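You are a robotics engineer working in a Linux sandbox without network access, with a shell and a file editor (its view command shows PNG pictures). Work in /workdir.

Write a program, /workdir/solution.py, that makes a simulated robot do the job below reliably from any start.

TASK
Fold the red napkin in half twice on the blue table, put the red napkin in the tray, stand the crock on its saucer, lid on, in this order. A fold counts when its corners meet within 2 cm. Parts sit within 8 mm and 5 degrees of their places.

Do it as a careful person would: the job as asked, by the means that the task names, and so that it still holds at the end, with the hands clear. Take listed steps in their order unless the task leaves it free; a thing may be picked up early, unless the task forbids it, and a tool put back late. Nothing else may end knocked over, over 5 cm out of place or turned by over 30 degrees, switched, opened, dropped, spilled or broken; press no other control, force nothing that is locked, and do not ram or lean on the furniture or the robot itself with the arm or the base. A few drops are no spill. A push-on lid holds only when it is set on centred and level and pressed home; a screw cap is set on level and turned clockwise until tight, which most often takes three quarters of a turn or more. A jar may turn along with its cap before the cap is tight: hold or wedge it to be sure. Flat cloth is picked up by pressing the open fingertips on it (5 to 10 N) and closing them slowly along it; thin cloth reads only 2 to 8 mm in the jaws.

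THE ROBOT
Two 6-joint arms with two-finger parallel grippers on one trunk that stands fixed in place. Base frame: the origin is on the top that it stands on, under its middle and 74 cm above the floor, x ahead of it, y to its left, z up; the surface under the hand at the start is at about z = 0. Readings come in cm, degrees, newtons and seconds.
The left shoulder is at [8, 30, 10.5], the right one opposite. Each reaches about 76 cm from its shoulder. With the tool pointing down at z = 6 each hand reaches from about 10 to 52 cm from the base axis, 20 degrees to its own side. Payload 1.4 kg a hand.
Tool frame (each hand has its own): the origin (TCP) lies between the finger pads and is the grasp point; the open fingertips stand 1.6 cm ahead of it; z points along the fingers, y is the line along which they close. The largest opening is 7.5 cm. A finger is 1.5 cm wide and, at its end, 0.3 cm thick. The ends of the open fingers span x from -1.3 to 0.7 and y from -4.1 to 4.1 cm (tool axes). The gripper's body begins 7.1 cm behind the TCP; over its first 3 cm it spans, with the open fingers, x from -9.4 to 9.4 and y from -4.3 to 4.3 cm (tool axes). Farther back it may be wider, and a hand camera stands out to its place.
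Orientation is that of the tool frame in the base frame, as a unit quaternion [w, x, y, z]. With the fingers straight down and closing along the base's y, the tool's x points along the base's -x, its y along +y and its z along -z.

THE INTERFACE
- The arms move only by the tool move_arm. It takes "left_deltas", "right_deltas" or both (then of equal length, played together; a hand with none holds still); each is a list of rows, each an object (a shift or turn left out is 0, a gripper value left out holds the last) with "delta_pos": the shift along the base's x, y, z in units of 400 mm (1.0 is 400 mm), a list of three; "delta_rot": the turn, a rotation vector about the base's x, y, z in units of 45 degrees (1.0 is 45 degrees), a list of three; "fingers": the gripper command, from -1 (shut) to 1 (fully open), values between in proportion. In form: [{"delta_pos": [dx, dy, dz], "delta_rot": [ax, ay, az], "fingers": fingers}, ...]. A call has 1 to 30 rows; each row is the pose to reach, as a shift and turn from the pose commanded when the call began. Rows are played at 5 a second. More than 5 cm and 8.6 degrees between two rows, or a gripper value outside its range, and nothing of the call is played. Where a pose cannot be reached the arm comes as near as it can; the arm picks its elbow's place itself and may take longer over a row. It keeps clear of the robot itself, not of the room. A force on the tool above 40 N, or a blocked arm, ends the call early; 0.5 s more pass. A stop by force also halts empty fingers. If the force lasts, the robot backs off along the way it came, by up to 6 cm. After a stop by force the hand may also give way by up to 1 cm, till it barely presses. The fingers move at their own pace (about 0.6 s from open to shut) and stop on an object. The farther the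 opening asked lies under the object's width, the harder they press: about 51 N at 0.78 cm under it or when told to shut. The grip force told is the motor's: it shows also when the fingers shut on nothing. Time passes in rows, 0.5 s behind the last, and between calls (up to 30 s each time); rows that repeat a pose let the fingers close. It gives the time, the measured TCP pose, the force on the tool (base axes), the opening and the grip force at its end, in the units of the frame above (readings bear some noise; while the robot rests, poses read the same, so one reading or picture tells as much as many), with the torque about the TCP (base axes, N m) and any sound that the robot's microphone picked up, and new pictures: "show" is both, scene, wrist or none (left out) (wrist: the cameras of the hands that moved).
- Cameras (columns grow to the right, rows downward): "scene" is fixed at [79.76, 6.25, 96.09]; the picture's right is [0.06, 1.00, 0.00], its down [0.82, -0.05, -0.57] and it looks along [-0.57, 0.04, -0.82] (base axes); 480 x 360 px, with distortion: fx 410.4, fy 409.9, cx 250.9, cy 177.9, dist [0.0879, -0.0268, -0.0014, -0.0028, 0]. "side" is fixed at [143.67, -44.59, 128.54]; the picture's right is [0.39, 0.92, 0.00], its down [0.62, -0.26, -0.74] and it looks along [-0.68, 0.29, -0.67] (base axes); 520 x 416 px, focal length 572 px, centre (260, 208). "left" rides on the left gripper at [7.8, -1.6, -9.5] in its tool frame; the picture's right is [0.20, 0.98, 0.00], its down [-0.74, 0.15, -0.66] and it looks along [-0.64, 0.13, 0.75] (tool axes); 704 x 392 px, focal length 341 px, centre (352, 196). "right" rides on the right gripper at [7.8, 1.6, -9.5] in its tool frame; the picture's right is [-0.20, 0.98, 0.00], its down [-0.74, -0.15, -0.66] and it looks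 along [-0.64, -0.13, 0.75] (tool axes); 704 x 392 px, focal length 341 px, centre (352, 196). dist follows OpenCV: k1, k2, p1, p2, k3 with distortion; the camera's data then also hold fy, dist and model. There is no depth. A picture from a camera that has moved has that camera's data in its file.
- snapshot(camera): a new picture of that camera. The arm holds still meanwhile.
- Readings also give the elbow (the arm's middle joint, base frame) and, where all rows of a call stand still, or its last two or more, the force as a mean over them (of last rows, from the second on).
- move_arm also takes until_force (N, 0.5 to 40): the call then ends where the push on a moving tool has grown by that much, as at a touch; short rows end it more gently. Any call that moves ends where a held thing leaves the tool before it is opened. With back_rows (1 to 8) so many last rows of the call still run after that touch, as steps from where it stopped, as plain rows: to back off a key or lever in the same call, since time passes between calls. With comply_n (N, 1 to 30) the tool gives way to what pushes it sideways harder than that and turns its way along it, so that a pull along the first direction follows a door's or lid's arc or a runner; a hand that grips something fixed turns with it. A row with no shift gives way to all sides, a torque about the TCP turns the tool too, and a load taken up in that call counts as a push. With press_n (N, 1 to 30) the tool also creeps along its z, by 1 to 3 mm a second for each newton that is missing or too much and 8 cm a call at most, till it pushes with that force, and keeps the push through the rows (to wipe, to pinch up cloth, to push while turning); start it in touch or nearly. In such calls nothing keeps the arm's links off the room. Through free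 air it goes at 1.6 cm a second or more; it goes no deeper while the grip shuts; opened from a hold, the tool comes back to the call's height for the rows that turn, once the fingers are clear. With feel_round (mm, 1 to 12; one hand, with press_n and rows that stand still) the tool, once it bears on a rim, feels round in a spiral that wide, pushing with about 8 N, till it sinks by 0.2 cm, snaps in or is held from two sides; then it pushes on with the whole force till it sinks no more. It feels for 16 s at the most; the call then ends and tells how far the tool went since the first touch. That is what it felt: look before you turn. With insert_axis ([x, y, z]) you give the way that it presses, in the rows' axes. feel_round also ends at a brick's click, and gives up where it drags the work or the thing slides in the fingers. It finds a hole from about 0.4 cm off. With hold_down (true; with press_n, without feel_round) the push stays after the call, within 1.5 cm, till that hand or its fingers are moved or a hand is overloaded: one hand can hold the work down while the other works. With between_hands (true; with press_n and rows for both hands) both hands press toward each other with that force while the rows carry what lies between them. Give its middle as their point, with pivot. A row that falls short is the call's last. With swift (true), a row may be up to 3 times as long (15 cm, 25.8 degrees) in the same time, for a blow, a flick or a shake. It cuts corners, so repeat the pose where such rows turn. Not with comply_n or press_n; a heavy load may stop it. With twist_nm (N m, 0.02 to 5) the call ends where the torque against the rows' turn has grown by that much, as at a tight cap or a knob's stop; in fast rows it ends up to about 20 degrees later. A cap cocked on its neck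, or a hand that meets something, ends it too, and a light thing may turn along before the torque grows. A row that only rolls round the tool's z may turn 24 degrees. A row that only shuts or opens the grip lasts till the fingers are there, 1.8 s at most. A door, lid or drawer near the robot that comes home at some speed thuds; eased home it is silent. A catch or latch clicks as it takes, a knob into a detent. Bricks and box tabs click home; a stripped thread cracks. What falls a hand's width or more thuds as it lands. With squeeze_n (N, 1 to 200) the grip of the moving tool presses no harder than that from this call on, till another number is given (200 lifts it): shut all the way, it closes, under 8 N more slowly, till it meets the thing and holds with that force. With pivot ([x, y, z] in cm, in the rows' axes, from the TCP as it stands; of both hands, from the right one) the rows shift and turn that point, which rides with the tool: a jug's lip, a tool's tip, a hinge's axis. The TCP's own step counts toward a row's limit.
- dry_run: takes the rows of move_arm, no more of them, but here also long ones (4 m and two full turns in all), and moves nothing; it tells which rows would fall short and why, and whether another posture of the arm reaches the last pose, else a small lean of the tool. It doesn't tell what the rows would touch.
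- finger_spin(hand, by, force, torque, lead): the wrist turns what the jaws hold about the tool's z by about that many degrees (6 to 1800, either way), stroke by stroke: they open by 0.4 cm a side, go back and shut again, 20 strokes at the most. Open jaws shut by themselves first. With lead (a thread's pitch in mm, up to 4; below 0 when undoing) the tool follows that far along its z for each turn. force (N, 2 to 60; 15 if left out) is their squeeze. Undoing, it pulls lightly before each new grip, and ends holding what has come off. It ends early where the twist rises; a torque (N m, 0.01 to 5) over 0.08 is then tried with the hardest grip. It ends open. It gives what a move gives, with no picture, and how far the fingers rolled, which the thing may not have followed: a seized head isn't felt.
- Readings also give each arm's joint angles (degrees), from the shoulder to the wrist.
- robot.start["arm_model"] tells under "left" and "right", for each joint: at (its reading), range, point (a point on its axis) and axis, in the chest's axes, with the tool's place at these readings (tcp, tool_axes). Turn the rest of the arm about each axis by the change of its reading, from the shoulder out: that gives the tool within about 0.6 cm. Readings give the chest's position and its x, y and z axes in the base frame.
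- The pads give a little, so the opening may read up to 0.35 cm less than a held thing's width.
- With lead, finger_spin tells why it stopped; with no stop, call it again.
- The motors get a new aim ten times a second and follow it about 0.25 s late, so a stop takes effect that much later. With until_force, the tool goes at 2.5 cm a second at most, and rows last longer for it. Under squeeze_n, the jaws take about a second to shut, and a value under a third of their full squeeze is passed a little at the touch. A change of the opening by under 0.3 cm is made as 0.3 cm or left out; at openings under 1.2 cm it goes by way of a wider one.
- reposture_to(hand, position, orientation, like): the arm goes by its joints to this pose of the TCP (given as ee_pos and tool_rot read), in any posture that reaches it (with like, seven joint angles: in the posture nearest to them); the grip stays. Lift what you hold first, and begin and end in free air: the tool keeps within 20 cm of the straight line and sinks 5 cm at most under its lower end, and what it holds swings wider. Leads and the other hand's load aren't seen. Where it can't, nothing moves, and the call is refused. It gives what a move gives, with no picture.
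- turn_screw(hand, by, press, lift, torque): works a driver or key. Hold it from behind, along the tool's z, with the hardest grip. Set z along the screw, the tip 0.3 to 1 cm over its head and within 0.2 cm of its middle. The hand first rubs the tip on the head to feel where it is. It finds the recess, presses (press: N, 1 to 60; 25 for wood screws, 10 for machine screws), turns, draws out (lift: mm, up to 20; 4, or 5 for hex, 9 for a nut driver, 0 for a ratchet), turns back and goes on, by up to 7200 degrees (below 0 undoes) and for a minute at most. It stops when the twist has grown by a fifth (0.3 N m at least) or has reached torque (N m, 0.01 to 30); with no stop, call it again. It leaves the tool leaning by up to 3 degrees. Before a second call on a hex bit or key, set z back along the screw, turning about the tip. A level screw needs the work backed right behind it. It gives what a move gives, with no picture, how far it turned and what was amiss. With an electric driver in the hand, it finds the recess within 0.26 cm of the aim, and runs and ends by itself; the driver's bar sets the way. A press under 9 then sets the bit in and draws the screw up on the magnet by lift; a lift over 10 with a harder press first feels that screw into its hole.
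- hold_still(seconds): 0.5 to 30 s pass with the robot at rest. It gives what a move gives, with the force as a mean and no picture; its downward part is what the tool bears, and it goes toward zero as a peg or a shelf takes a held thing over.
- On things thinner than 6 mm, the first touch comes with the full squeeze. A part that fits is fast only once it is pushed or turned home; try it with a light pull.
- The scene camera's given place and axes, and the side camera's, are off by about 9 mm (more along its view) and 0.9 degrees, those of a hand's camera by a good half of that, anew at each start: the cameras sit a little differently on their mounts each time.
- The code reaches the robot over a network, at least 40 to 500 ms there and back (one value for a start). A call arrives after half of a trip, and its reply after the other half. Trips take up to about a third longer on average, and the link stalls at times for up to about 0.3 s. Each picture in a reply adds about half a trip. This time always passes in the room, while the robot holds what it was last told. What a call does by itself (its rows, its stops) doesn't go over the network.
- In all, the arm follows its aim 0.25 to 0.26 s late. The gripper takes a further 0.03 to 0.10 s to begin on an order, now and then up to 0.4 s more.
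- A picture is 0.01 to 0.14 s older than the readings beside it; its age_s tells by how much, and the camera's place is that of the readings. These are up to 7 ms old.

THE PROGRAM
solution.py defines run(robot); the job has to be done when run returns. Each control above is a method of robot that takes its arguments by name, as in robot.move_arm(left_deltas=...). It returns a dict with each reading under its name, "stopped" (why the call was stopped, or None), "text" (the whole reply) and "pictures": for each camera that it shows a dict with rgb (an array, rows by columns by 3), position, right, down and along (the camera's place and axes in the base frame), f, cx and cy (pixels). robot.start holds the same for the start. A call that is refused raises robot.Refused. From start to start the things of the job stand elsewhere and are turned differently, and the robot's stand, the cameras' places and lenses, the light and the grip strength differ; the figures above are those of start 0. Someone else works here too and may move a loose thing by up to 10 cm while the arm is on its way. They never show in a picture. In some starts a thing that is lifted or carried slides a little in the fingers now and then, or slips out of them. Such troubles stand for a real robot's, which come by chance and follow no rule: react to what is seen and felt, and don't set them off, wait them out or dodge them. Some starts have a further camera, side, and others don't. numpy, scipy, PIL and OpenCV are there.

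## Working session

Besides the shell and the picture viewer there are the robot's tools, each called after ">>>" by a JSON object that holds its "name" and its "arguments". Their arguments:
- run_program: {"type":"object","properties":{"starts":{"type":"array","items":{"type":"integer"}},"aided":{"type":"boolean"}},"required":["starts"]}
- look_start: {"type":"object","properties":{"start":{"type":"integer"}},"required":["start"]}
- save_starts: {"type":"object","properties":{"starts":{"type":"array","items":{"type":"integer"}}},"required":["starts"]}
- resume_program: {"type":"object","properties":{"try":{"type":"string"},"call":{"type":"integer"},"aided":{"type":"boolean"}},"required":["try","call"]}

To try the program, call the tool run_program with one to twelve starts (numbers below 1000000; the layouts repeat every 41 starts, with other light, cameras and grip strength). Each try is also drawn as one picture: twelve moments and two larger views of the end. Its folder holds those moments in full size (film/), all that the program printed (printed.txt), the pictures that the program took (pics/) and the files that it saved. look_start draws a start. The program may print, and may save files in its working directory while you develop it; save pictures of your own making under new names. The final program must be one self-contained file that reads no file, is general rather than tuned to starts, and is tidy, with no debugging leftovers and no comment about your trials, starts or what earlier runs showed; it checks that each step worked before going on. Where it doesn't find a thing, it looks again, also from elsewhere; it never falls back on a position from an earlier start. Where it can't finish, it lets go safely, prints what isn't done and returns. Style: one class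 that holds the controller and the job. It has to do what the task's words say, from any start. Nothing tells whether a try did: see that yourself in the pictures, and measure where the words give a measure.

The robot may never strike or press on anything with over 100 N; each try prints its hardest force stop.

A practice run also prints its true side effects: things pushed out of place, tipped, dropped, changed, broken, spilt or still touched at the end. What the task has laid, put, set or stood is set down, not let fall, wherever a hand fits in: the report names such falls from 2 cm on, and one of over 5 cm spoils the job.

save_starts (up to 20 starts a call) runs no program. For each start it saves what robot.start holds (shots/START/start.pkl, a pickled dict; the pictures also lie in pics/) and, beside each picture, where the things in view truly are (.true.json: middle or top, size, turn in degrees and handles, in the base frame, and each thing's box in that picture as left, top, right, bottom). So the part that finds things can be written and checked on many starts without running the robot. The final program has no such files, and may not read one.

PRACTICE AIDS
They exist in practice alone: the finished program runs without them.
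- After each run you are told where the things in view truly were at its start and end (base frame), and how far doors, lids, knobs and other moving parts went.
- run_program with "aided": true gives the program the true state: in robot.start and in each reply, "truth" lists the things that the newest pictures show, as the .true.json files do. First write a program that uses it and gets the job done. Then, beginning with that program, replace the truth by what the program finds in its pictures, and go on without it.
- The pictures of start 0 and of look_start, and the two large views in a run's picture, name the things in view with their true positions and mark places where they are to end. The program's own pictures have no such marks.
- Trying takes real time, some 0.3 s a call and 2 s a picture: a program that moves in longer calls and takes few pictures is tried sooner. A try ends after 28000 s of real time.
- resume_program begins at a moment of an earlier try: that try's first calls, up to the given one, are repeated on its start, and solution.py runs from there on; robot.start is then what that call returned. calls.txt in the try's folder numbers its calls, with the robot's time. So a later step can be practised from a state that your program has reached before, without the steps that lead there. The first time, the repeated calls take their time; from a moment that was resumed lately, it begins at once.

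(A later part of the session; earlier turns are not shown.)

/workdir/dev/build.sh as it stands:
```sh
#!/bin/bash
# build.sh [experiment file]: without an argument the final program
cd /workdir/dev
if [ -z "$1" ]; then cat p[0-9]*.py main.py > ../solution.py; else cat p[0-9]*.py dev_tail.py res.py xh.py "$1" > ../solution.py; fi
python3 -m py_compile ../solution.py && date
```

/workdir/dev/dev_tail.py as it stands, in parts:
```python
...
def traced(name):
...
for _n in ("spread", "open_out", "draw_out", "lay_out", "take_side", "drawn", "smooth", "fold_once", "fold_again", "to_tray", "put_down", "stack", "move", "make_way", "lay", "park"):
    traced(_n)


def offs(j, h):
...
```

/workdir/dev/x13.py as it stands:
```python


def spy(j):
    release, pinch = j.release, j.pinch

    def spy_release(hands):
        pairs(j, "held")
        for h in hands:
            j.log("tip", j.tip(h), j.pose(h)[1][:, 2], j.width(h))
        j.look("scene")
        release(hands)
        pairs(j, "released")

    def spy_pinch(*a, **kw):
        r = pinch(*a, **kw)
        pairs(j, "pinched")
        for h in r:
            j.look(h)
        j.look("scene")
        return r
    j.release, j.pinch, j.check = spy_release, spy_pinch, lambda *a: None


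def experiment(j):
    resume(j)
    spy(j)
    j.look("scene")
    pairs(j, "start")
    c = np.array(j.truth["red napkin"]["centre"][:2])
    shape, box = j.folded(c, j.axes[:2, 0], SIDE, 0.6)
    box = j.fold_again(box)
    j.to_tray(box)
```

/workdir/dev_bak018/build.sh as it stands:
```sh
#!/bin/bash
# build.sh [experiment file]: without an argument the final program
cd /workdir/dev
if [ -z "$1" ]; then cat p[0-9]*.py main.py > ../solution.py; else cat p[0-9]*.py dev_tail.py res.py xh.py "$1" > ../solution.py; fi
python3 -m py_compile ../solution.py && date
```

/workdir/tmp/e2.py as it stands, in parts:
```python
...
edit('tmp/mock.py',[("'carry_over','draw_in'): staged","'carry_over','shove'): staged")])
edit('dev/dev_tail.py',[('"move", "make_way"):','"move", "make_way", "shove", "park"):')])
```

```bash
cd /workdir; cat dev/p2_vision.py dev/p3_cloth.py dev/p8_job.py
```

```text
# ---------------------------------------------------------------- cameras and colours

CAMERA_AT = {"left": vec(7.83, -1.6, -9.5), "right": vec(7.83, 1.6, -9.5)}
CAMERA_AXES = {"left": np.array([[0.203, 0.979, 0], [-0.739, 0.153, -0.656], [-0.642, 0.133, 0.755]]),
               "right": np.array([[-0.203, 0.979, 0], [-0.739, -0.153, -0.656], [-0.642, -0.133, 0.755]])}
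HAND_LENS = {"f": 340.7, "fy": 340.7, "cx": 352.0, "cy": 196.0, "dist": None}
FINGER = np.array([[0.6, 0, 1.7], [0.6, 0.4, 1.7], [-0.7, 0, 1.7], [0.6, 2.9, -5.9], [0.6, 0, -7.1],
                   [0.6, 2.9, -7.1], [-7, 0, -7.1], [-7, 2.9, -7.1]])


def project(view, points):
    """Pixels and depths of points."""
    d = (np.asarray(points, float) - view["at"]) @ view["axes"].T
    depth = d[..., 2]
    x, y = d[..., 0] / np.maximum(depth, 0.5), d[..., 1] / np.maximum(depth, 0.5)
    if view["dist"] is not None:
        k1, k2, p1, p2, k3 = view["dist"]
        r2 = np.minimum(x * x + y * y, 1.5)
        k = 1 + r2 * (k1 + r2 * (k2 + r2 * k3))
        x, y = x * k + 2 * p1 * x * y + p2 * (r2 + 2 * x * x), y * k + p1 * (r2 + 2 * y * y) + 2 * p2 * x * y
    return np.stack([view["cx"] + view["f"] * x, view["cy"] + view["fy"] * y], -1), depth


def sample(image, uv, fill=0):
    uv = np.clip(np.asarray(uv, np.float32) - 0.5, -9, 9999)
    if uv.ndim == 2:
        return sample(image, uv[None] + 0.5, fill)[0]
    return cv2.remap(image, uv[..., 0], uv[..., 1], cv2.INTER_LINEAR, borderValue=(fill,) * 4)


def plane(origin, step, shape, z):
    """Points of a level grid; rows run along x and columns along y."""
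    i, j = np.indices(shape)
    return np.dstack([origin[0] + i * step, origin[1] + j * step, np.full(shape, float(z))])


def unhidden(at, axes, width, margin):
    """Pixels of a hand camera (placed in the tool frame) that the fingers leave free."""
    free = np.ones((392, 704), np.uint8)
    for side in (-1, 1):
        uv = project(dict(HAND_LENS, at=at, axes=axes), (FINGER + [0, width / 2, 0]) * [1, side, 1])[0]
        cv2.fillConvexPoly(free, cv2.convexHull(uv.astype(np.int32)), 0)
    free[335:, 150:570] = 0
    return cv2.erode(free, np.ones((2 * margin + 1,) * 2, np.uint8))


def tints(rgb):
    """Log red/green, log blue/green and log brightness, each relative to the blue table."""
    im = cv2.GaussianBlur(rgb.astype(np.float32), (0, 0), 0.6) + 4
    log = np.log(im)
    t = np.dstack([log[..., 0] - log[..., 1], log[..., 2] - log[..., 1], log[..., 1]])
    coarse = t[::3, ::3]
    blue = (coarse[..., 1] - coarse[..., 0] > 0.08) & (coarse[..., 2] > 4.0)
    table = np.median(coarse[blue], axis=0) if blue.sum() > 200 else vec(-0.16, 0.07, 4.66)
    return t - table.astype(np.float32)


def step_up(x, lo, hi):
    return np.clip((x - lo) / (hi - lo), 0, 1)


def materials(t):
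    """How much each pixel looks like each material."""
    a, b, light = t[..., 0], t[..., 1], t[..., 2]
    redness, warmth = a + 1.3 * b, a - b
    lit = step_up(light, -1.5, -1.1)
    return {"table": step_up(-warmth, -0.22, -0.12) * step_up(light, -0.9, -0.6),
            "clay": step_up(a, 0.45, 0.58) * step_up(-b, 0.28, 0.38) * step_up(-redness, -0.45, -0.3) * lit,
            "rust": step_up(a, 0.32, 0.45) * step_up(-b, 0.15, 0.25) * step_up(-redness, -0.5, -0.35) * lit,
            "wood": step_up(-b, 0.3, 0.4) * step_up(a, 0.24, 0.3) * step_up(-a, -0.6, -0.5) * step_up(light, -0.8, -0.5),
            "cream": step_up(-b, 0.08, 0.15) * step_up(b, -0.42, -0.35) * step_up(-a, -0.36, -0.3) * step_up(light, -0.1, 0.15),
            "glaze": step_up(-b, 0.15, 0.22) * step_up(b, -0.48, -0.4) * step_up(-a, -0.42, -0.35) * lit,
            "red": step_up(redness, 0.25, 0.45) * step_up(a, 0.45, 0.6) * step_up(light + a, -1.1, -0.7)}


# ---------------------------------------------------------------- the tray and the crockery

SIZES = {"saucer": (7.0, 1.6), "lid": (5.4, 4.0), "crock": (5.3, 6.5)}  # radius and height
RIMS = {"saucer": (7.0, 1.5), "lid": (5.4, 1.2), "crock": (4.75, 6.5)}  # the same of the edge that is measured
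# Of a grasp: how far aside and how high it lies, its depth past the TCP, the opening before and the least after it.
GRASPS = {"crock": (5.0, 5.3, 0.3, 3.2, 0.1), "lid": (0.0, 3.4, 0.7, 5.0, 0.8)}
WELL, SEAT = 0.5, 5.7  # height of the crock's foot on the saucer, and of the lid's foot over the crock's
TRAY = (12.5, 2.0)  # mean half side and height of its rim
STUFF = {"saucer": "cream", "lid": "clay", "crock": "glaze", "tray": "wood"}  # what lies inside that edge
MAP_ORIGIN, MAP_STEP, MAP_SHAPE = (-12.0, -100.0), 0.5, (200, 400)


def ring(middle, radius, z=0.0):
    a = np.linspace(0, 2 * np.pi, 48, endpoint=False)
    return np.c_[middle[0] + radius * np.cos(a), middle[1] + radius * np.sin(a), np.full(48, z)]


def outline(name, place):
    """Points round a thing's rim; place is its foot's x, y and z or, of the tray, x, y, turn and excess length."""
    if name in RIMS:
        return ring(place, RIMS[name][0], place[2] + RIMS[name][1])
    s = np.linspace(-0.85, 0.85, 16)
    one = np.ones(16)
    rim = np.vstack([np.c_[one, s], np.c_[-s, one], np.c_[-one, -s], np.c_[s, -one]])
    rim = rim * (TRAY[0] + vec(1, -1) * place[3])
    return np.c_[rim, np.full(64, TRAY[1])] @ turn(UP, place[2]).T + vec(place[0], place[1], 0)


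def overhead(view, kinds, z):
    """Material maps of a picture, drawn on the level at height z; zero where it shows nothing."""
    points = plane(MAP_ORIGIN, MAP_STEP, MAP_SHAPE, z)
    uv, depth = project(view, points)
    steep = (view["at"][2] - z) / np.linalg.norm(points - view["at"], axis=2)
    seen = sample(view["free"].astype(np.float32), uv) * (depth > 3) * (steep > 0.35)
    return [(sample(view["is"][k], uv) * seen).astype(np.float32) for k in kinds]


def band(image, inner, outer):
    r = np.hypot(*(np.indices((41, 41)) - 20.0)) * MAP_STEP
    kernel = ((r >= inner) & (r <= outer)).astype(np.float32)
    return cv2.filter2D(image, -1, kernel / kernel.sum(), borderType=cv2.BORDER_CONSTANT)


def likeness(view, name):
    """Map of how well the picture shows the thing at each place, from 0 to 1."""
    if name == "crock":
        glaze, rust, table = overhead(view, ("glaze", "rust", "table"), 6.3)
        fit = np.clip(band(glaze - table - rust, 0, 4), 0, 1) * np.minimum(1, 3 * band(rust, 4.4, 6.2))
        return np.clip(fit, 0, 1) * np.clip(2.5 * band(table, 6.5, 8.5), 0, 1)
    if name == "napkin":
        red, table = overhead(view, ("red", "table"), 2)
        return np.clip(4 * band(red, 0, 6), 0, 1) * np.clip(1 - band(table, 0, 4), 0, 1)
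    stuff, table = overhead(view, (STUFF[name], "table"), 1.5)
    if name == "tray":
        return np.clip(band(stuff - 2 * table, 0, 10), 0, 1)
    r = RIMS[name][0]
    return np.clip(band(stuff - table, 0, r - 0.5), 0, 1) * np.clip(1.3 * band(table - stuff, r + 0.8, r + 2.5), 0, 1)


def spot(views, name, taken=()):
    """Where the pictures best agree on a thing, or None."""
    maps = [likeness(v, name) for v in views]
    xy = plane(MAP_ORIGIN, MAP_STEP, MAP_SHAPE, 0)[..., :2]
    total = cv2.GaussianBlur(sum(cv2.dilate(m, np.ones((7, 7))) ** 2 for m in maps), (0, 0), 3)
    for place, radius in taken:
        total[np.linalg.norm(xy - place[:2], axis=2) < radius] = 0
    peak = xy[np.unravel_index(total.argmax(), total.shape)]
    weight = sum(m ** 3 for m in maps) * (np.linalg.norm(xy - peak, axis=2) < (8 if name == "tray" else 4))
    if total.max() < 0.15 or weight.sum() <= 0:
        return None
    place = (xy * weight[..., None]).sum((0, 1)) / weight.sum()
    return tray_turn(views, place) if name == "tray" else vec(*place, 0)


def tray_turn(views, near):
    """The tray's middle and turn, from a rough middle."""
    evidence = sum(w - t for w, t in (overhead(v, ("wood", "table"), 1.5) for v in views))
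    i, j = np.round((near - MAP_ORIGIN) / MAP_STEP).astype(int)
    patch = np.tanh(np.pad(evidence, 50)[i:i + 101, j:j + 101])
    grid = (np.indices((69, 69)) - 34.0).transpose(1, 2, 0) * MAP_STEP
    best = (-np.inf,)
    for angle in range(-45, 45, 3):
        inside = np.abs(grid @ turn(UP, angle)[:2, :2]).max(2) < TRAY[0]
        fit = cv2.matchTemplate(patch, inside.astype(np.float32), cv2.TM_CCORR)
        shift = np.array(np.unravel_index(fit.argmax(), fit.shape)) - 16
        best = max(best, (fit.max(), *(MAP_ORIGIN + (np.array([i, j]) + shift) * MAP_STEP), angle))
    return vec(*best[1:], 0)


def rim_edges(view, name, place, reach):
    """Rim points that the picture shows: their indices, pixels and normals."""
    rim = outline(name, place)
    uv, depth = project(view, rim)
    along = project(view, rim + 0.01 * (np.roll(rim, -1, 0) - np.roll(rim, 1, 0)))[0] - uv
    if name == "tray":
        along = project(view, rim + 0.01 * np.repeat(rim[1::16] - rim[::16], 16, axis=0))[0] - uv
    normal = np.c_[-along[:, 1], along[:, 0]] / (np.linalg.norm(along, axis=1)[:, None] + 1e-9)
    offsets = np.arange(-reach - 4, reach + 4.1, 0.5)
    line = uv[:, None] + normal[:, None] * offsets[:, None]
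    warm, free = sample(view["warm"], line), sample(view["free"], line)
    stuff, table = sample(view["is"][STUFF[name]], line), sample(view["is"]["table"], line)
    inner = np.maximum(stuff[:, 2:-14], stuff[:, 5:-11])
    outer = np.maximum(table[:, 16:], warm[:, 16:] < -2)
    if name == "lid":
        outer = np.maximum(outer, sample(view["is"]["glaze"], line)[:, 16:])
    if name == "crock":
        warm, rust = -60 * sample(view["tints"][..., 0], line), sample(view["is"]["rust"], line)
        outer = np.maximum(rust[:, 10:-6], rust[:, 12:-4])
    drop = (warm[:, 6:-10] - warm[:, 10:-6]) * (inner > 0.4) * (outer > 0.4) * free[:, 16:] * free[:, :-16]
    rows = np.arange(len(rim))
    k = np.clip(drop.argmax(1), 1, drop.shape[1] - 2)
    a, m, b = drop[rows, k - 1], drop[rows, k], drop[rows, k + 1]
    found = uv + normal * (offsets[8 + k] + 0.5 * np.clip(0.5 * (a - b) / (a - 2 * m + b - 1e-6), -0.5, 0.5))[:, None]
    # On the near side the wall under the rim would be taken for it.
    outward = rim - vec(place[0], place[1], rim[0, 2])
    sight = view["at"] - rim
    facing = (outward * sight).sum(1) / np.linalg.norm(outward, axis=1) / sight[:, 2]
    limit = 0.3 if name == "tray" else 1.5
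    good = (m > 7) & (depth > 4) & (facing < limit) & (sight[:, 2] > 0.4 * np.linalg.norm(sight, axis=1))
    return rows[good], found[good], normal[good]


def measure(views, name, place):
    """A thing's place fitted to its rim in the pictures, from a rough one; None if it is not there."""
    place = np.array(place, float)
    free = 3 if name == "tray" else 2

    def misfit(x):
        rim = outline(name, np.r_[x, place[free:]])
        return np.concatenate([((project(v, rim[k])[0] - uv) * normal).sum(1) for v, k, uv, normal in seen])
    for reach in (22, 10, 5):
        seen = [(v, *rim_edges(v, name, place, reach)) for v in views]
        if sum(len(s[1]) for s in seen) < 12:
            return None
        fit = optimize.least_squares(misfit, place[:free], loss="cauchy", f_scale=reach / 4)
        place[:free] = fit.x
    snug = np.concatenate([s[1] for s in seen])[np.abs(fit.fun) < 2.5]
    return place if len(set(snug)) >= 14 else None


def fingertips(view):
    """Pixels of the two open fingertips in a hand picture, where they stand out."""
    grey = cv2.GaussianBlur(view["rgb"].max(2), (0, 0), 0.8).astype(np.float32)
    camera = dict(HAND_LENS, at=CAMERA_AT[view["name"]], axes=CAMERA_AXES[view["name"]])
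    found = {}
    for side in (-1, 1):
        u, v = project(camera, tip_point(side, view["width"]))[0].astype(int)
        patch = grey[v - 42:v + 75, u - 55:u + 55]
        dark = np.percentile(patch[-25:], 15)
        level = min(dark + 28, (dark + np.percentile(patch[:40], 30)) / 2)
        count, labels = cv2.connectedComponents((patch < level).astype(np.uint8))
        if not labels[-1].any() or level < dark + 14:
            continue
        rows, cols = np.nonzero(labels == np.bincount(labels[-1][labels[-1] > 0]).argmax())
        top = rows.min()
        if top > 2 and (rows == top + 6).sum() < 18 and 10 < (rows == top + 25).sum() < 42:
            found[side] = vec(cols[rows < top + 3].mean() + u - 54.5, top + v - 42)
    return found


def tip_point(side, width):
    return vec(0.5, side * (width / 2 + 0.22), 1.63)


# ---------------------------------------------------------------- the napkin

SIDE = 31.4
CELL, CELLS = 0.25, 320  # the grid on which the napkin is mapped
FAR, NEAR = (0, 3), (1, 2)  # the left and the right corner of a side
Shape = namedtuple("Shape", "cells rim area")  # the napkin as it lies, seen from above
Grip = namedtuple("Grip", "point turn way")  # where and how the fingers are set down, and the way into the cloth


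def table_top(views):
    """The coarse map of how far each point lies inside the blue table's edge."""
    votes = sum(overhead(v, ("table",), 0)[0] * (1 if v["name"] in HANDS else 0.2) for v in views)
    blue = cv2.morphologyEx((votes > 0.9).astype(np.uint8), cv2.MORPH_OPEN, np.ones((9, 9), np.uint8))
    count, labels, stats, _ = cv2.connectedComponentsWithStats(blue)
    cells = np.argwhere(labels == 1 + stats[1:, cv2.CC_STAT_AREA].argmax())[:, ::-1]
    top = cv2.fillConvexPoly(np.zeros_like(blue), cv2.convexHull(cells.astype(np.int32)), 1)
    return cv2.distanceTransform(top, cv2.DIST_L2, 3) * MAP_STEP - 1


def distance_to(name, place, xy):
    """Level distance from points to a rigid thing; negative inside it."""
    if name in RIMS:
        return np.linalg.norm(xy - place[:2], axis=-1) - SIZES[name][0]
    local = np.abs((xy - place[:2]) @ turn(UP, place[2])[:2, :2]) - TRAY[0] - vec(1, -1) * place[3]
    return np.linalg.norm(np.maximum(local, 0), axis=-1) + np.minimum(local.max(-1), 0)


def cloth_evidence(view, points, hidden):
    """For a grid of points: how well the picture shows them, and whether as napkin or as bare table."""
    uv, depth = project(view, points)
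    sight = view["at"] - points
    far = np.linalg.norm(sight, axis=2)
    t = sample(view["tints"], uv)
    seen = (sample(view["free"], uv) > 0) & (depth > 3) & (sight[..., 2] > 0.45 * far)
    for x, y, z, radius in hidden:
        along = np.clip(((vec(x, y, z) - points) * sight).sum(2) / far ** 2, 0, 1)
        seen &= np.linalg.norm(points + along[..., None] * sight - vec(x, y, z), axis=2) > radius
    warmth = t[..., 0] - t[..., 1]
    red = (sample(view["is"]["red"], uv) > 0.5) & seen
    red = cv2.morphologyEx(red.astype(np.uint8), cv2.MORPH_OPEN, np.ones((2, 2), np.uint8))
    near_red = cv2.distanceTransform(1 - red, cv2.DIST_L2, 3) * CELL < 1.9
    cloth = seen & ((red > 0) | near_red & (warmth > 0.2) & (t[..., 1] > -0.36) & (t[..., 2] > -1.5))
    bare = seen & ~cloth & (t[..., 2] > -1.0)
    quality = view["f"] / far * (sight[..., 2] / far) ** 2
    return quality * cloth, quality * bare


def silhouette(cloth, bare):
    """Mask of the largest patch where the evidence speaks for the napkin."""
    square = np.ones((3, 3), np.uint8)
    mask = cv2.morphologyEx((cloth > bare).astype(np.uint8), cv2.MORPH_CLOSE, square)
    mask = cv2.morphologyEx(ndimage.binary_fill_holes(mask).astype(np.uint8), cv2.MORPH_OPEN, square)
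    count, labels, stats, _ = cv2.connectedComponentsWithStats(cv2.dilate(mask, square))
    return mask * (labels == 1 + stats[1:, cv2.CC_STAT_AREA].argmax()) if count > 1 else mask


def shape_of(xy, mask):
    contours = cv2.findContours(mask, cv2.RETR_EXTERNAL, cv2.CHAIN_APPROX_NONE)[0]
    return Shape(xy[mask > 0], xy[0, 0] + CELL * np.vstack(contours)[:, 0, ::-1], mask.sum() * CELL ** 2)


def pointed(shape):
    """How far each point of the outline juts out: 0 on a straight edge and 1 at a square corner."""
    around = spatial.cKDTree(shape.cells).query_ball_point(shape.rim, 4.0, return_length=True) * CELL ** 2
    return np.clip(2 - around / (4 * math.pi), 0, 1)


def inward(shape, point):
    """The way from a point of the outline into the cloth."""
    return unit(shape.cells[np.linalg.norm(shape.cells - point, axis=1) < 5].mean(0) - point)


def nearest(points, point):
    return points[np.linalg.norm(points - point, axis=1).argmin()]


def corners(shape, ahead):
    """Corners of the four straight sides that fit the outline: far left, near left, near right, far right."""
    rim = shape.rim
    box = cv2.boxPoints(cv2.minAreaRect(rim.astype(np.float32))).astype(float)
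    for reach in (2.5, 1.2, 0.7):
        lines = []
        for a, b in zip(box, np.roll(box, -1, 0)):
            along = unit(b - a)
            s, off = (rim - a) @ along, (rim - a) @ (-along[1], along[0])
            used = (s > 1) & (s < np.linalg.norm(b - a) - 1) & (np.abs(off) < reach)
            if used.sum() > 12:
                fit = cv2.fitLine(rim[used].astype(np.float32), cv2.DIST_L1, 0, 0.01, 0.01)[:, 0].astype(float)
                if abs(fit[:2] @ along) > 0.95:
                    along, a = fit[:2], fit[2:]
            normal = vec(-along[1], along[0])
            normal *= np.sign(normal @ (a - box.mean(0)))
            lines.append([*normal, normal @ a + CELL / 2])
        lines = np.array(lines)
        box = np.array([np.linalg.lstsq(lines[[k - 1, k], :2], lines[[k - 1, k], 2], rcond=None)[0] for k in range(4)])
    box = box[np.argsort([heading(c - box.mean(0)) for c in box])]
    return np.roll(box, -np.argmax([unit(box[k] - box[(k + 1) % 4]) @ ahead[:2] for k in range(4)]), 0)


def sides(box):
    """Lengths of the left, near, right and far side."""
    return np.linalg.norm(box - np.roll(box, -1, 0), axis=1)


def blunt(shape, box):
    """How far the cloth falls short of each corner."""
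    return np.array([np.linalg.norm(nearest(shape.rim, c) - c) for c in box])


def ragged(rim, box):
    """How far points of the outline stray from the four sides."""
    polygon = box.astype(np.float32)
    return np.percentile([abs(cv2.pointPolygonTest(polygon, (float(x), float(y)), True)) for x, y in rim], 98)


def diagonal(box, k):
    """The way from a corner into the cloth."""
    return unit(unit(box[k - 1] - box[k]) + unit(box[(k + 1) % 4] - box[k]))


def border(box):
    """Points along the four sides."""
    return np.linspace(box, np.roll(box, -1, 0), 8, endpoint=False).reshape(-1, 2)


def square_to(ends, way):
    """The direction of the side between two corners, and the one square to it that is nearest a way."""
    along = unit(ends[0] - ends[1])
    return np.array([along, unit(way - (way @ along) * along)])


def drift(before, after, point):
    """How well the pattern round a point is found again in a later picture, and how far it has shifted."""
    def patch(view, half):
        return sample(view["is"]["red"].astype(np.float32), project(view, plane(point - half, 0.1, (20 * half + 1,) * 2, 0.3))[0])
    fit = cv2.matchTemplate(patch(after, 10), patch(before, 5), cv2.TM_CCOEFF_NORMED)
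    return fit.max(), 0.1 * np.array(np.unravel_index(fit.argmax(), fit.shape)) - 5

    # ------------------------------------------------------------ the job

    def prepare(self):
        self.survey()
        self.make_room()

    def make_room(self):
        for name in self.plan_zone():
            self.make_way(name)
        self.disturbed = False

    def napkin(self, attempts=7):
        """Fold the napkin twice and put it in the tray; from the beginning again if a check fails."""
        for left in reversed(range(attempts)):
            try:
                return self.to_tray(self.fold_again(self.fold_once(*self.spread())))
            except Unfinished:
                self.put_down()
                if not left:
                    raise
                self.search("napkin")

    def do(self):
        steps = [("finding the things", self.prepare),
                 ("folding the napkin and putting it in the tray", self.napkin),
                 ("standing the crock on its saucer", lambda: self.stack("crock", "saucer", WELL)),
                 ("putting the lid on", lambda: self.stack("lid", "crock", SEAT))]
        try:
            while steps:
                steps[0][1]()
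                steps.pop(0)
        except Unfinished as trouble:
            print(f"Stopped: {trouble}. Not done: {'; '.join(name for name, _ in steps)}.")
            self.put_down()
        self.swing(REST)
```

```bash
cd /workdir; cat dev/p7_crock.py; cat tmp/mock.py; cat tmp/ed.py; cat tmp/mkres.py
```

```text
    # ------------------------------------------------------------ the crockery

    def locate(self, name, hand):
        """Measure from close by where a rigid thing stands, looking for it if it has left its place; the picture that shows it."""
        used, views = [], []
        for _ in range(6):
            place = self.places[name]
            used.append(self.lookout(hand, outline(name, place)[::4], 0.0, used))
            views += self.visit({hand: used[-1]}, 0.0)
            found = measure(views[-1:], name, place)
            if found is not None and np.linalg.norm(found[:2] - place[:2]) < 1.5:
                self.places[name] = found
                return views[-1]
            if found is None:
                views.append(self.look("scene"))
                found = self.spotted(views, name)
            if found is not None:
                self.places[name] = found
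            elif len(used) == 3:
                self.search(name)
        raise Unfinished(f"the {name} is not to be seen")

    def grasp(self, name, hand, side, lean, yaw, place):
        """The tool's pose on the crock's rim or the lid's knob, when its foot is at a place."""
        aside, height, depth = GRASPS[name][:3]
        R = tool(heading(place[:2] - BASE[hand]) + yaw, lean)
        # The fingers widen to one side, and the crock's round wall centres itself on them.
        wider = abs(aside) / 5 * (0.82 - lean / 40) * unit(R[:, 0] * (1, 1, 0))
        return place + height * UP + side * aside * R[:, 1] - depth * R[:, 2] + wider, R

    def way_over(self, name, hand, start, goal):
        """A way round the arm's base from above one place to above another, just high enough to pass the other things."""
        polar = [(np.linalg.norm(p[:2] - BASE[hand]), heading(p[:2] - BASE[hand])) for p in (start, goal)]
        count = 2 + int(np.linalg.norm(goal[:2] - start[:2]) / 2.5)
        way = np.array([vec(*BASE[hand], 0) + r * turn(UP, a)[:, 0] for r, a in np.linspace(*polar, count)])
        for other in STUFF:
            if other != name:
                top = self.places[other][2] + SIZES[other][1] if other in SIZES else TRAY[1]
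                passing = distance_to(other, self.places[other], way[:, :2]) < SIZES[name][0] + 3.5
                way[:, 2] = np.maximum(way[:, 2], top * passing)
        return way + 1.8 * UP

    def plan_move(self, name, start, goal):
        """Hand, side of the rim, lean and first and last yaw with which a thing gets to a goal upright; or None."""
        others = [[*self.places[n][:2], self.places[n][2] + z, r] for n, z, r in (("crock", 2, 6.5), ("lid", 0, 4.5))
                  if n != name and np.linalg.norm(self.places[n][:2] - start[:2]) > 3]

        def fits(yaw, place):
            balls = self.exactly(hand, *self.grasp(name, hand, side, lean, yaw, place), margin=2.5)
            return balls is not None and gap(balls, rested) > APART and (not others or gap(balls[6:-1], np.array(others)) > 0.3)
        for hand in sorted(HANDS, key=lambda h: max(np.linalg.norm(p[:2] - BASE[h]) for p in (start, goal))):
            rested, way = body(OTHER[hand], REST[OTHER[hand]]), self.way_over(name, hand, start, goal)
            for lean in (0, 5, 10, 15, 20, 25, 30, 35, 40, 45, -10, -20):
                options = []
                for side in (1, -1):
                    first, last = ([yaw for yaw in range(-100, 101, 20) if all(fits(yaw, p + z * UP) for z in (-1, 4))]
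                                   for p in (start, goal))
                    options += [(abs(a - b) + abs(a) + abs(b), side, a, b) for a in first for b in last]
                for _, side, a, b in sorted(options)[:40]:
                    if all(map(fits, np.linspace(a, b, len(way)), way)):
                        return hand, side, lean, a, b
        return None

    def move(self, name, goal, base=None):
        """Take the crock or the lid and set its foot down at a goal, perhaps on a base; False if it was missed or lost."""
        plan = self.plan_move(name, self.places[name], goal)
        if plan is None:
            raise Unfinished(f"the {name} cannot be reached")
        hand, side, lean, first, last = plan
        opening, thinnest = GRASPS[name][3:]
        pose = lambda place, yaw=first: self.grasp(name, hand, side, lean, yaw, place)
        held = lambda: self.holds(hand) and self.width(hand) > thinnest
        start, placed = self.places[name], False
        self.swing({OTHER[hand]: REST[OTHER[hand]], hand: self.command(hand, *self.within_reach(hand, *pose(start + 9 * UP)))},
                   {hand: opening})
        self.glide({hand: [pose(start + 4.2 * UP)]}, step=2.5)
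        self.settle({hand: pose(start + 4.2 * UP)}, tries=2)
        seen = measure([self.look(hand)], name, start)
        if not self.watch(self.look("scene")) and (seen is None or np.linalg.norm(seen - start) < 1.5):
            start = start if seen is None else seen
            self.settle({hand: pose(start + 4.2 * UP)})
            if self.nudge({hand: -4.2 * UP}, step=1.0):
                self.settle({hand: pose(start)}, tries=2)
                self.hold({hand: 0}, 2)
        if held():
            way = self.way_over(name, hand, start, goal)
            self.glide({hand: [pose(way[0])]}, step=1.5)
            self.settle({hand: pose(way[0])}, within=0.4, tries=2)
            sag = (self.true(hand, self.aimed(hand))[0][2] - self.pose(hand)[0][2]) * UP
            poses = [pose(p + sag, yaw) for p, yaw in zip(way, np.linspace(first, last, len(way)))]
            if held() and self.glide({hand: poses[1:]}, step=2.2) and held():
                if base and self.watch(self.look("scene"), [base]):
                    goal = vec(*self.places[base][:2], goal[2])
                    self.glide({hand: [pose(vec(*goal[:2], way[-1][2]) + sag, last)]}, step=2.2)
                self.set_down(name, hand, lambda place: pose(place, last), goal, way[-1][2])
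                self.places[name], placed = np.array(goal), True
        self.hold({hand: opening})
        self.nudge({hand: 4 * UP})
        p, R = self.pose(hand)
        self.glide({hand: [self.within_reach(hand, p + 5 * UP, R)]})
        return placed

    def set_down(self, name, hand, pose, goal, height):
        """From above the goal: see how the thing sits in the fingers, centre it and lower it till it stands."""
        over = goal + 1.6 * UP
        self.nudge({hand: (over[2] - height) * UP}, step=1.0)
        self.settle({hand: pose(over)})
        seen = measure([self.look(hand)], name, over + self.pose(hand)[0] - pose(over)[0])
        if seen is not None and (1.2 if name == "crock" else 0) < np.linalg.norm(seen - over) < 2.5:
            self.settle({hand: (self.pose(hand)[0] + (over - seen) * (1, 1, 0), pose(over)[1])}, within=0.1)
        self.nudge({hand: -2.5 * UP}, step=0.4, rest=1)

    def nearer_hand(self, name):
        return min(HANDS, key=lambda h: np.linalg.norm(self.places[name][:2] - BASE[h]))

    def stack(self, name, base, rise):
        """Set one thing centred on another, its foot so much higher."""
        for _ in range(6):
            if np.linalg.norm((self.places[name] - self.places[base])[:2]) > 5:
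                self.locate(base, self.nearer_hand(base))
                self.locate(name, self.nearer_hand(name))
            goal = self.places[base] + rise * UP
            if self.plan_move(name, self.places[name], goal) is None:
                reach = lambda xy: np.linalg.norm(xy - BASE[self.nearer_hand(base)], axis=2)
                self.park(name, lambda xy: np.abs(reach(xy) - 38), goal)
                self.locate(name, self.nearer_hand(name))
            placed = self.move(name, goal, base)
            view = self.locate(name, self.nearer_hand(name))
            under = measure([view], base, self.places[base]) if base == "saucer" else None
            if under is not None and np.linalg.norm(under - self.places[base]) < 2:
                self.places[base] = under
            if placed and np.linalg.norm((self.places[name] - self.places[base])[:2]) < 0.5:
                return
        raise Unfinished(f"the {name} is not centred on the {base}")

    def park(self, name, cost, goal=None):
        """Stand the crock or the lid at a free place of little cost, from which it gets on to a goal if one is given."""
        xy, room = self.room([n for n in STUFF if n != name])
        cost = cost(xy) + 0.3 * np.linalg.norm(xy - self.places[name][:2], axis=2) + 6 * np.maximum(SIZES[name][0] + 3 - room, 0)
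        free = [vec(*p, 0) for p in xy.reshape(-1, 2)[np.argsort(cost.ravel())[:3000:40]]]
        for _ in range(4):
            self.locate(name, self.nearer_hand(name))
            place = next((p for p in free if self.plan_move(name, self.places[name], p)
                          and (goal is None or self.plan_move(name, p, goal))), None)
            if place is None or self.move(name, place):
                return

    def make_way(self, name):
        """Stand the crock or the lid clear of the napkin and of where that is to be laid out."""
        def cost(xy):
            beside = np.abs((xy - self.middle[:2]) @ self.axes[:2, :2]).max(2) - SIDE / 2 - 3
            apart = np.linalg.norm(xy - self.places["napkin"][:2], axis=2) - 11
            return 6 * np.maximum(SIZES[name][0] + 3 - np.minimum(beside, apart), 0)
        self.park(name, cost)
"""Kinematic dry run of the whole job on the layouts' true places."""
exec(open('/workdir/tmp/rep.py').read())
import traceback, time
def fake_places(j,s):
    T=things(s)
    for n in RIMS: j.places[n]=vec(*T[NAMES[n]]['centre'][:2],0)
    j.places['tray']=vec(*T['tray']['centre'][:2],T['tray']['yaw'],-0.5)
    j.places['napkin']=vec(*T['red napkin']['centre'][:2],0)
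    t=([v for k,v in T.items() if 'table' in k]+[dict(top=[T['tray']['centre'][0]-18.5,T['tray']['centre'][1]-35],yaw=90)])[0]; xy=plane(MAP_ORIGIN,MAP_STEP,MAP_SHAPE,0)[...,:2]
    c=t.get('centre') or t.get('top'); loc=np.abs((xy-c[:2])@turn(UP,t['yaw'])[:2,:2]); j.top=((loc[...,0]<69.5)&(loc[...,1]<37)).astype(np.uint8); j.inside=cv2.distanceTransform(j.top, cv2.DIST_L2, 3) * MAP_STEP - 1
class MockRobot:
    class Refused(Exception): pass
    def __init__(s):
        st=pickle.load(open('/workdir/shots/0/start.pkl','rb')); s.start={k:v for k,v in st.items() if k!='pictures'}; s.st=dict(s.start); s.notes=[]; s.stage=''; s.t=0; s.thick=0.2
    def reposture_to(s,**kw): return s.st
    def move_arm(s,swift=False,**kw):
        st=dict(s.st,stopped=None,text=''); n=0; tracks={}
        for h in HANDS:
            p0,R0=vec(*s.st[h+'_ee_pos']),from_quat(s.st[h+'_tool_rot']); rows=kw.get(h+'_deltas'); tracks[h]=[joints(h,p0,R0)]
            if not rows: continue
            pp,RR=p0,R0; n=len(rows); tracks[h]=[]
            for r in rows:
                p=p0+40*vec(*r['delta_pos']); R=Rotation.from_rotvec(45*vec(*r['delta_rot']),degrees=True).as_matrix()@R0
                k=3 if swift else 1
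                if np.linalg.norm(p-pp)>5*k or np.linalg.norm(rotvec(R@RR.T))>8.6*k: s.notes.append((s.stage,'ROW',h,np.linalg.norm(p-pp).round(1),np.linalg.norm(rotvec(R@RR.T)).round(1)))
                assert -1<=r['fingers']<=1
                pp,RR=p,R; q=joints(h,p,R); tracks[h].append(q)
                if slack(q)<-1: s.notes.append((s.stage,'limit',h,np.round(q).tolist()))
                if gap(body(h,q)[7:],np.vstack([body(h,q)[:2],[*BASE[h],4,5]]))<-0.3 or gap(body(h,q)[2:],POLE)<3: s.notes.append((s.stage,'self',h))
            st[h+'_ee_pos']=p.tolist(); st[h+'_tool_rot']=to_quat(R); w=(r['fingers']+1)*3.75
            st[h+'_width']=w if w>0 else (s.st[h+'_width'] if s.st[h+'_width']<0.1 or s.st[h+'_width']==s.thick else (s.thick if p[2]<3 or s.thick>0.3 and p[2]<12 else 0))
        g=min(gap(body('left',tracks['left'][min(i,len(tracks['left'])-1)]),body('right',tracks['right'][min(i,len(tracks['right'])-1)])) for i in range(n))
        if g<3: s.notes.append((s.stage,'gap',round(g,1)))
        if g<3 and os.environ.get('V'):
            for i in range(n):
                q=[tracks[h][min(i,len(tracks[h])-1)] for h in HANDS]; a,b=body('left',q[0]),body('right',q[1]); D=np.linalg.norm(a[:,None,:3]-b[None,:,:3],axis=2)-a[:,None,3]-b[None,:,3]
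                if D.min()==g: print(s.stage,i,n,round(g,1),np.unravel_index(D.argmin(),D.shape),a[-1,:3].round(),b[-1,:3].round(),np.round(q[0]),np.round(q[1]))
        s.t+=0.2*n+0.9; s.st=st; return st
def poly(P):
    P=np.array(P)[:,:2]; pts=plane(P.mean(0)-40,CELL,(CELLS,CELLS),0)[...,:2]; m=np.zeros((CELLS,CELLS),np.uint8)
    cv2.fillPoly(m,[np.round((P-pts[0,0])/CELL).astype(np.int32)[:,::-1]],1); return shape_of(pts,m)
class Mock(Job):
    def look(s,name): return None
    def command(s,hand,p,R):
        try: return super().command(hand,p,R)
        except Unfinished:
            raise Unfinished(f"reach {hand} {p} r {np.linalg.norm(p[:2]-BASE[hand]):.0f} az {heading(p[:2]-BASE[hand]):.0f} y {R[:,1]} z {R[:,2]}")
    def drawn(s,before,ends): return ends
    def survey(s): s.swing(REST)
    def locate(s,name,hand):
        s.visit({hand:s.lookout(hand,outline(name,s.places[name])[::4],0.0)},0.0); return s.places[name]
    def rect(s,c,a,b,R=None):
        R=s.axes if R is None else R
        return [c+R@vec(u*a/2,v*b/2,0) for u,v in ((1,1),(-1,1),(-1,-1),(1,-1))]
    def map_napkin(s,hands,guess,matters=None,sharp=0):
        hand=min(hands,key=lambda h: np.linalg.norm(guess.mean(0)[:2]-BASE[h])); s.visit({hand:s.lookout(hand,guess,0.0)},0.0)
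        F=s.far; k=s.script.pop(0)
        if k=='half' and guess[0,2]>0.9: k='quarter' if guess[0,2]<1.5 else 'tray'
        if k=='heap':
            if np.linalg.norm(s.places['napkin'][:2]-BASE[s.near])>57: s.script.insert(0,'heap'); P=ring(s.places['napkin'],8); s.places['napkin']=s.middle; return poly(P)
            return poly(ring(s.places['napkin'],8)*1+np.random.default_rng(0).normal(0,.3,(48,3)))
        if k=='drag': return poly([s.at(-4,-20,0,F),s.at(6,0,0,F),s.at(1,10,0,F),s.at(-8,0,0,F)])
        if k=='tri': return poly([s.at(-13,-18,0,F),s.at(8,0,0,F),s.at(-13,18,0,F)])
        if k=='near': return poly(s.rect(s.at(-1,0,0,F),24,31))
        if k=='messy': return poly(s.rect(s.at(-1,0,0,F),28,31))
        if k=='skew': return poly(s.rect(s.at(1,0,0,F),28,28))
        if k=='flat': return poly(s.rect(s.middle,31,31))
        if k=='half': return poly(s.rect(guess.mean(0),15.4,31))
        if k=='quarter': return poly(s.rect(guess.mean(0),15.4,15.4))
        if k=='tray': return poly(s.rect(vec(*s.places['tray'][:2],0),15.4,15.4,turn(UP,s.places['tray'][2])))
    def stretch(s,middle,turns,span):
        span=36 if s.script[0]=='tri' else 29
        s.carry({h:[(middle+s.axes[:,1]*side*(span+2)/2,turns[h])] for h,side in zip(HANDS,(1,-1))}); return span
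    def watch(s,*a): return []
    def second_folds(s,box,shifts):
        for r in super().second_folds(box,shifts):
            if len(shifts)>1: s.robot.notes.append(('shift',r[0].round().tolist(),r[1][0],r[3].mean(0).round().tolist(),r[4].mean(0).round().tolist()))
            yield r
    def move(s,name,goal,base=None):
        s.robot.thick={'crock':0.45,'lid':2.2}[name]; s.robot.notes.append((name,s.plan_move(name,s.places[name],goal)))
        r=super().move(name,goal,base); s.robot.thick=0.2; return r
    def both(s,grip):
        r=super().both(grip)
        if r is None: s.robot.notes.append((s.robot.stage,'NOGRIP'))
        return r
    def leeway(s,poses):
        try: return super().leeway(poses)
        except Unfinished: raise Unfinished('leeway '+' '.join(f"{h} {p} x {R[:,0]} z {R[:,2]}" for h,p,R in poses if s.posture(h,p,R) is None))
    def smooth(s,box,ks):
        s.n=0; super().smooth(box,ks)
        if s.n<len(ks): s.robot.notes.append((s.robot.stage,'NOSTROKE',len(ks)-s.n))
    def stroke(s,grips): s.n+=len(grips); super().stroke(grips)
    def let_go(s,hands,opening=4.0):
        if opening==3.0: s.robot.notes.append((s.robot.stage[:6]+str(len(hands)),'lean',[round(math.degrees(math.acos(min(1,-s.pose(h)[1][2,2])))) for h in hands]))
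        super().let_go(hands,opening)
def staged(name):
    inner=getattr(Mock,name)
    def call(s,*a,**k):
        old,s.robot.stage=s.robot.stage,name
        r=inner(s,*a,**k); s.robot.stage=old; return r
    setattr(Mock,name,call)
for n in ('spread','open_out','draw_out','lay_out','fold_once','fold_again','to_tray','stack','make_way','map_napkin','locate','lift_heap','take','take_side','smooth','carry_over','shove'): staged(n)
measure=lambda views,name,place: np.array(place)
if __name__=='__main__':
  for s in map(int,sys.argv[1:]):
    r=MockRobot(); j=Mock(r); t0=time.time()
    try: fake_places(j,s)
    except Exception as e: print(s,'no shot'); continue
    j.script=['heap','drag','tri','near','near','messy','flat',]+['half']*9; err=''; room=0
    try:
        j.prepare()
        sq=np.array([j.at(u,v,0,'left')[:2] for u in np.linspace(-15.6,15.6,17) for v in np.linspace(-15.6,15.6,17)]); room=j.clearance(sq).min()
        box,grips=j.spread(); j.smooth(box,FAR); j.smooth(box,NEAR); j.ROUTE=os.environ.get('R'); j.to_tray(j.fold_again(j.fold_once(box,grips))); j.stack('crock','saucer',WELL); j.stack('lid','crock',SEAT); j.swing(REST)
    except Unfinished as e: err='UNFINISHED '+r.stage+' '+str(e)+' '+' < '.join(f.name for f in traceback.extract_tb(e.__traceback__)[::-1] if f.name!='call')
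    notes=[]
    for n in r.notes:
        if n[:2] not in [m[:2] for m in notes]: notes.append(n)
    print(s,j.middle[:2],round(heading(j.axes[:,0])),j.near[0],f'room {room:.1f} t {r.t:.0f} cpu {time.time()-t0:.0f}',err,' '.join(' '.join(map(str,n)).replace("'",'')+';' for n in notes),flush=True)
def edit(p, pairs):
    p='/workdir/'+p; s=open(p).read()
    for a,b in pairs:
        assert s.count(a)==1,(p,a,s.count(a))
        s=s.replace(a,b)
    open(p,'w').write(s)
def between(p,a,b,new):
    p='/workdir/'+p; s=open(p).read(); i=s.index(a); k=s.index(b,i) if b else len(s)
    open(p,'w').write(s[:i]+new+s[k:])
"""mkres.py run:call ... -> dev/res.py with what the program knew at those moments"""
import sys,re,base64,zlib
exec(open('/workdir/tmp/rep.py').read())
out={}
for k,arg in enumerate(sys.argv[1:]):
    run,call=arg.split(':'); call=int(call); T=trace(run)
    v=[t for t in T if t[0]=='view' and t[1]<=call][-1]; m=[t for t in T if t[0]=='move' and t[1]<=call][-1]
    zone=[t for t in T if t[0]=='zone' and t[1]<=call][-1][2]
    L=lambda d:{k:(x.tolist() if hasattr(x,'tolist') else x) for k,x in d.items()}
    top=(zone.pop('inside')>-1).astype(np.uint8)
    st=v[4] if v[1]>m[1] else m[3]
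    out[(round(st['time'],1),round(st['left_ee_pos'][0]))]=dict(k=k,name=arg,errors=L(v[5]),places=L(v[6]),aim=L(m[2]),zone=L(zone),top=base64.b64encode(zlib.compress(top.tobytes())).decode())
open('/workdir/dev/res.py','w').write('\nRESUME = '+repr(out)+'\n')
```

```bash
cd /workdir; python3 - <<'E'
s=open('dev/dev_tail.py').read()
s=s.replace('''    traced(_n)

''','''    if hasattr(Dev, _n):
        traced(_n)

''',1)
open('dev/dev_tail.py','w').write(s)
E
cat >> dev/build.sh <<'E'
cd /tmp && python3 -c "import sys; sys.path.insert(0,'/workdir'); import solution; print('import ok')"
E
dev/build.sh x13.py; cat tmp/undef.py | head -30
```

```text
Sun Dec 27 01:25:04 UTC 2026
import ok
import ast,builtins,symtable,sys,re
src=open('/workdir/solution.py').read(); top=symtable.symtable(src,'s','exec'); names={s.get_name() for s in top.get_symbols() if s.is_assigned() or s.is_imported() or s.is_namespace()}|set(dir(builtins))
def walk(t):
    for s in t.get_symbols():
        if s.is_global() and s.is_referenced() and s.get_name() not in names: print('undefined',s.get_name(),t.get_name())
    for c in t.get_children(): walk(c)
walk(top)
defs=set(re.findall(r'def (\w+)',src)); stores={n.attr for n in ast.walk(ast.parse(src)) if isinstance(n,ast.Attribute) and isinstance(n.ctx,ast.Store)}|set(re.findall(r'\b[A-Z]{3,}\b',src))
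print('attrs',{a for a in re.findall(r'\b(?:self|j)\.(\w+)',src) if a not in defs|stores})
print('unused',[d for d in defs if len(re.findall(r'\b'+d+r'\b',src))<2])
```

>>> {"name": "resume_program", "arguments": {"try": "018_start540", "call": 217, "aided": true}}

```text
start 540: the program ran to its end; ended at 362 s after 45 calls; force stops 0; side effects: none; picture: runs/021_start540/film.png
truly, at the start (base frame, cm): red napkin middle [34.6, 15.0, 1.5], its own corners [[41.6, 14.3, 0.1], [35.3, 20.9, 0.1], [25.5, 19.4, 0.3], [29.6, -0.2, 0.3]], 27% lying open; blue table top [19.5, 10.0, 0.0], turned 90.0 degrees; tray tray top [38.0, 45.0, 0.6], turned 90.0 degrees; saucer middle [42.6, -7.2, 0.8], turned -45.0 degrees; soup crock middle [29.2, -28.7, 3.3], turned 82.0 degrees; crock lid middle [17.0, -13.8, 2.0], turned 163.0 degrees; tray middle [38.0, 45.0, 1.1], turned 90.0 degrees
truly, at the end (base frame, cm): red napkin middle [36.2, 49.0, 1.2], its own corners [[44.1, 56.2, 0.9], [40.5, 52.5, 2.2], [42.1, 57.9, 1.1], [42.9, 57.6, 0.7]], 26% lying open; blue table top [19.5, 10.0, 0.0], turned 90.0 degrees; tray tray top [37.0, 47.1, 0.6], turned 83.0 degrees; saucer middle [42.6, -7.2, 0.8], turned -45.0 degrees; soup crock middle [29.2, -28.7, 3.3], turned 82.0 degrees; crock lid middle [17.0, -13.8, 2.0], turned 163.0 degrees; tray middle [37.0, 47.1, 1.1], turned 83.0 degrees
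EXC
```

```bash
cd /workdir; cat runs/021_start540/log.txt | cut -c1-260; ls runs/021_start540/pics
```

```text
[0 302s] resume 018_start540:217 1
[1 302s] P start (3.4, 30.5) 1-2 [-3.  -1.4] z 1.2 0.3 at [51.4 32.6] 0-3 [-1.4  0.3] z 0.4 1.1 at [50.3  2.1] top 1.6
[2 302s]    ! move_arm ['left hand out of reach, approached as far as the arm can: row 2 (row 2: joint 4 at its end (1 is at the shoulder); short by 3.7 cm and 5.0 degrees)']
[8 307s] map area 505 box [[51.7, 32.5], [36.2, 35.4], [34.6, 2.3], [50.7, 1.5]] sides [15.76 33.15 16.1  30.96] blunt [0.55 1.49 0.68 0.68] ragged 0.54
[8 307s]    nap  [[48.9, 2.4, 0.4], [48.4, 31.2, 1.2], [51.4, 32.6, 0.3], [50.3, 2.1, 1.1]] 0.51 1.6 sides 28.8 30.5 | 3.4 1.6 diag 30.3 29.2
[8 307s] > fold_again [[51.7, 32.5], [36.2, 35.4], [34.6, 2.3], [50.7, 1.5]]
[15 320s]  pinch left [43.3, 17.9] at [43.19 17.85 -0.  ] op 6.0 y [0.0, 1.0, 0.0] z [0.0, 0.0, -1.0] w 0.23 corner 1 at 11.7
[15 320s]  P pinched (4.0, 25.6) 1-2 [-3.2 -2.3] z 1.2 0.3 at [51.5 30.5] 0-3 [-1.1  0.1] z 0.2 1.1 at [50.8  4.9] top 4.9
[17 320s]  > lay {l:(([32.0, 30.6, 17.0]) ([32.0, 24.6, 9.0]) ([32.0, 18.6, 4.5]) ([32.0, 11.6, 2.0]))}
[19 327s]   P held (4.0, 5.1) [0.  0.  0.4] [-3.7  0.1  2. ] [-3.2  3.9  0.1] [-3.7  1.1  0.1] top 5.4
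[19 327s]   tip [31.74 11.52  2.47] [ 0.05  0.58 -0.81] 0.23
[20 327s]   let_go {'left': '[31.7, 11.5, 2.5]'}
[20 327s]      nap held [[40.7, 21.9, 0.4], [37.0, 22.0, 2.0], [37.5, 25.8, 0.1], [37.1, 23.0, 0.1]] 0.25 5.4 sides 4.0 2.8 | 4.3 3.8 diag 5.1 2.1
[23 331s]   P released (4.0, 5.0) [0.  0.  0.3] [-3.7 -0.1  1.9] [-3.2  3.9  0.1] [-3.6  1.1  0.1] top 3.5
[26 334s]  map area 256 box [[41.1, 26.3], [23.2, 24.0], [24.0, 9.6], [39.3, 7.7]] sides [17.99 14.49 15.46 18.66] blunt [3.42 0.77 0.51 1.69] ragged 1.77
[26 334s]     nap  [[40.7, 22.0, 0.3], [37.0, 21.9, 1.9], [37.5, 25.9, 0.1], [37.1, 23.1, 0.1]] 0.26 3.5 sides 4.0 2.8 | 4.4 3.8 diag 5.0 2.2
[26 334s] < fold_again [[23.2, 24.0], [24.0, 9.6], [39.3, 7.7], [41.1, 26.3]]
[26 334s] > to_tray [[23.2, 24.0], [24.0, 9.6], [39.3, 7.7], [41.1, 26.3]]
[28 336s]  locate tray left [36.88 47.35 -6.97  0.39] err [-0.12  0.25] foot [0.0, 2.2] tilt 0
[34 346s]  pinch left [31.8, 10.1] at [32.08 12.99  0.09] op 6.0 y [0.1, 1.0, 0.1] z [0.0, 0.1, -1.0] w 0.26 corner 1 at 9.9
[34 346s]  P pinched (4.4, 5.2) [0.  0.  0.3] [-3.9 -1.2  1.9] [-2.8  3.5  0.1] [-3.6  1.2  0.1] top 3.9
[36 346s]  > lay {l:(([38.7, 62.4, 17.6]) ([38.0, 56.4, 9.6]) ([37.3, 50.5, 5.1]) ([36.4, 43.5, 2.6]))}
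[38 356s]   P held (5.3, 5.9) [0.  0.  0.8] [-3.7 -3.6  2.2] [-2.   1.7  1.2] [-1.2  1.5  0.7] top 5.1
[38 356s]   tip [36.32 43.56  3.27] [ 0.08  0.64 -0.77] 0.26
[39 356s]   let_go {'left': '[36.3, 43.6, 3.3]'}
[39 356s]      nap held [[44.1, 56.1, 0.8], [40.4, 52.4, 2.2], [42.1, 57.8, 1.1], [43.0, 57.6, 0.7]] 0.24 5.0 sides 5.4 1.0 | 5.8 1.9 diag 2.6 6.0
[42 359s]   P released (5.3, 5.8) [0.  0.  0.9] [-3.6 -3.7  2.2] [-2.   1.7  1.1] [-1.2  1.4  0.7] top 3.9
[45 361s]  map area 254 box [[44.0, 58.5], [28.2, 56.5], [29.4, 40.5], [44.0, 40.5]] sides [15.92 16.08 14.65 18.02] blunt [1.6  0.45 1.   1.29] ragged 1.12
[45 361s]     nap  [[44.1, 56.2, 0.9], [40.5, 52.5, 2.2], [42.1, 57.9, 1.1], [42.9, 57.6, 0.7]] 0.26 3.9 sides 5.3 0.9 | 5.7 1.9 diag 2.6 5.8
[45 361s]  X to_tray the napkin did not get into the tray
[45 361s] Traceback (most recent call last):
  File "solution.py", line 1834, in run
    experiment(job)
    ~~~~~~~~~~^^^^^
  File "solution.py", line 1915, in experiment
    j.to_tray(box)
    ~~~~~~~~~^^^^^
  File "solution.py", line 1807, in call
    r = inner(self, *a, **kw)
  File "solution.py", line 1470, in to_tray
    raise Unfinished("the napkin did not get into the tray")
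<run_path>.Unfinished: the napkin did not get into the tray

[45 361s] real 227
254_left.json
254_left.png
255_scene.json
255_scene.png
257_left.json
257_left.png
258_scene.json
258_scene.png
260_right.json
260_right.png
262_left.json
262_left.png
271_left.json
271_left.png
272_scene.json
272_scene.png
275_scene.json
275_scene.png
280_left.json
280_left.png
281_scene.json
281_scene.png
283_left.json
283_left.png
290_left.json
290_left.png
291_scene.json
291_scene.png
294_scene.json
294_scene.png
299_left.json
299_left.png
300_scene.json
300_scene.png
```

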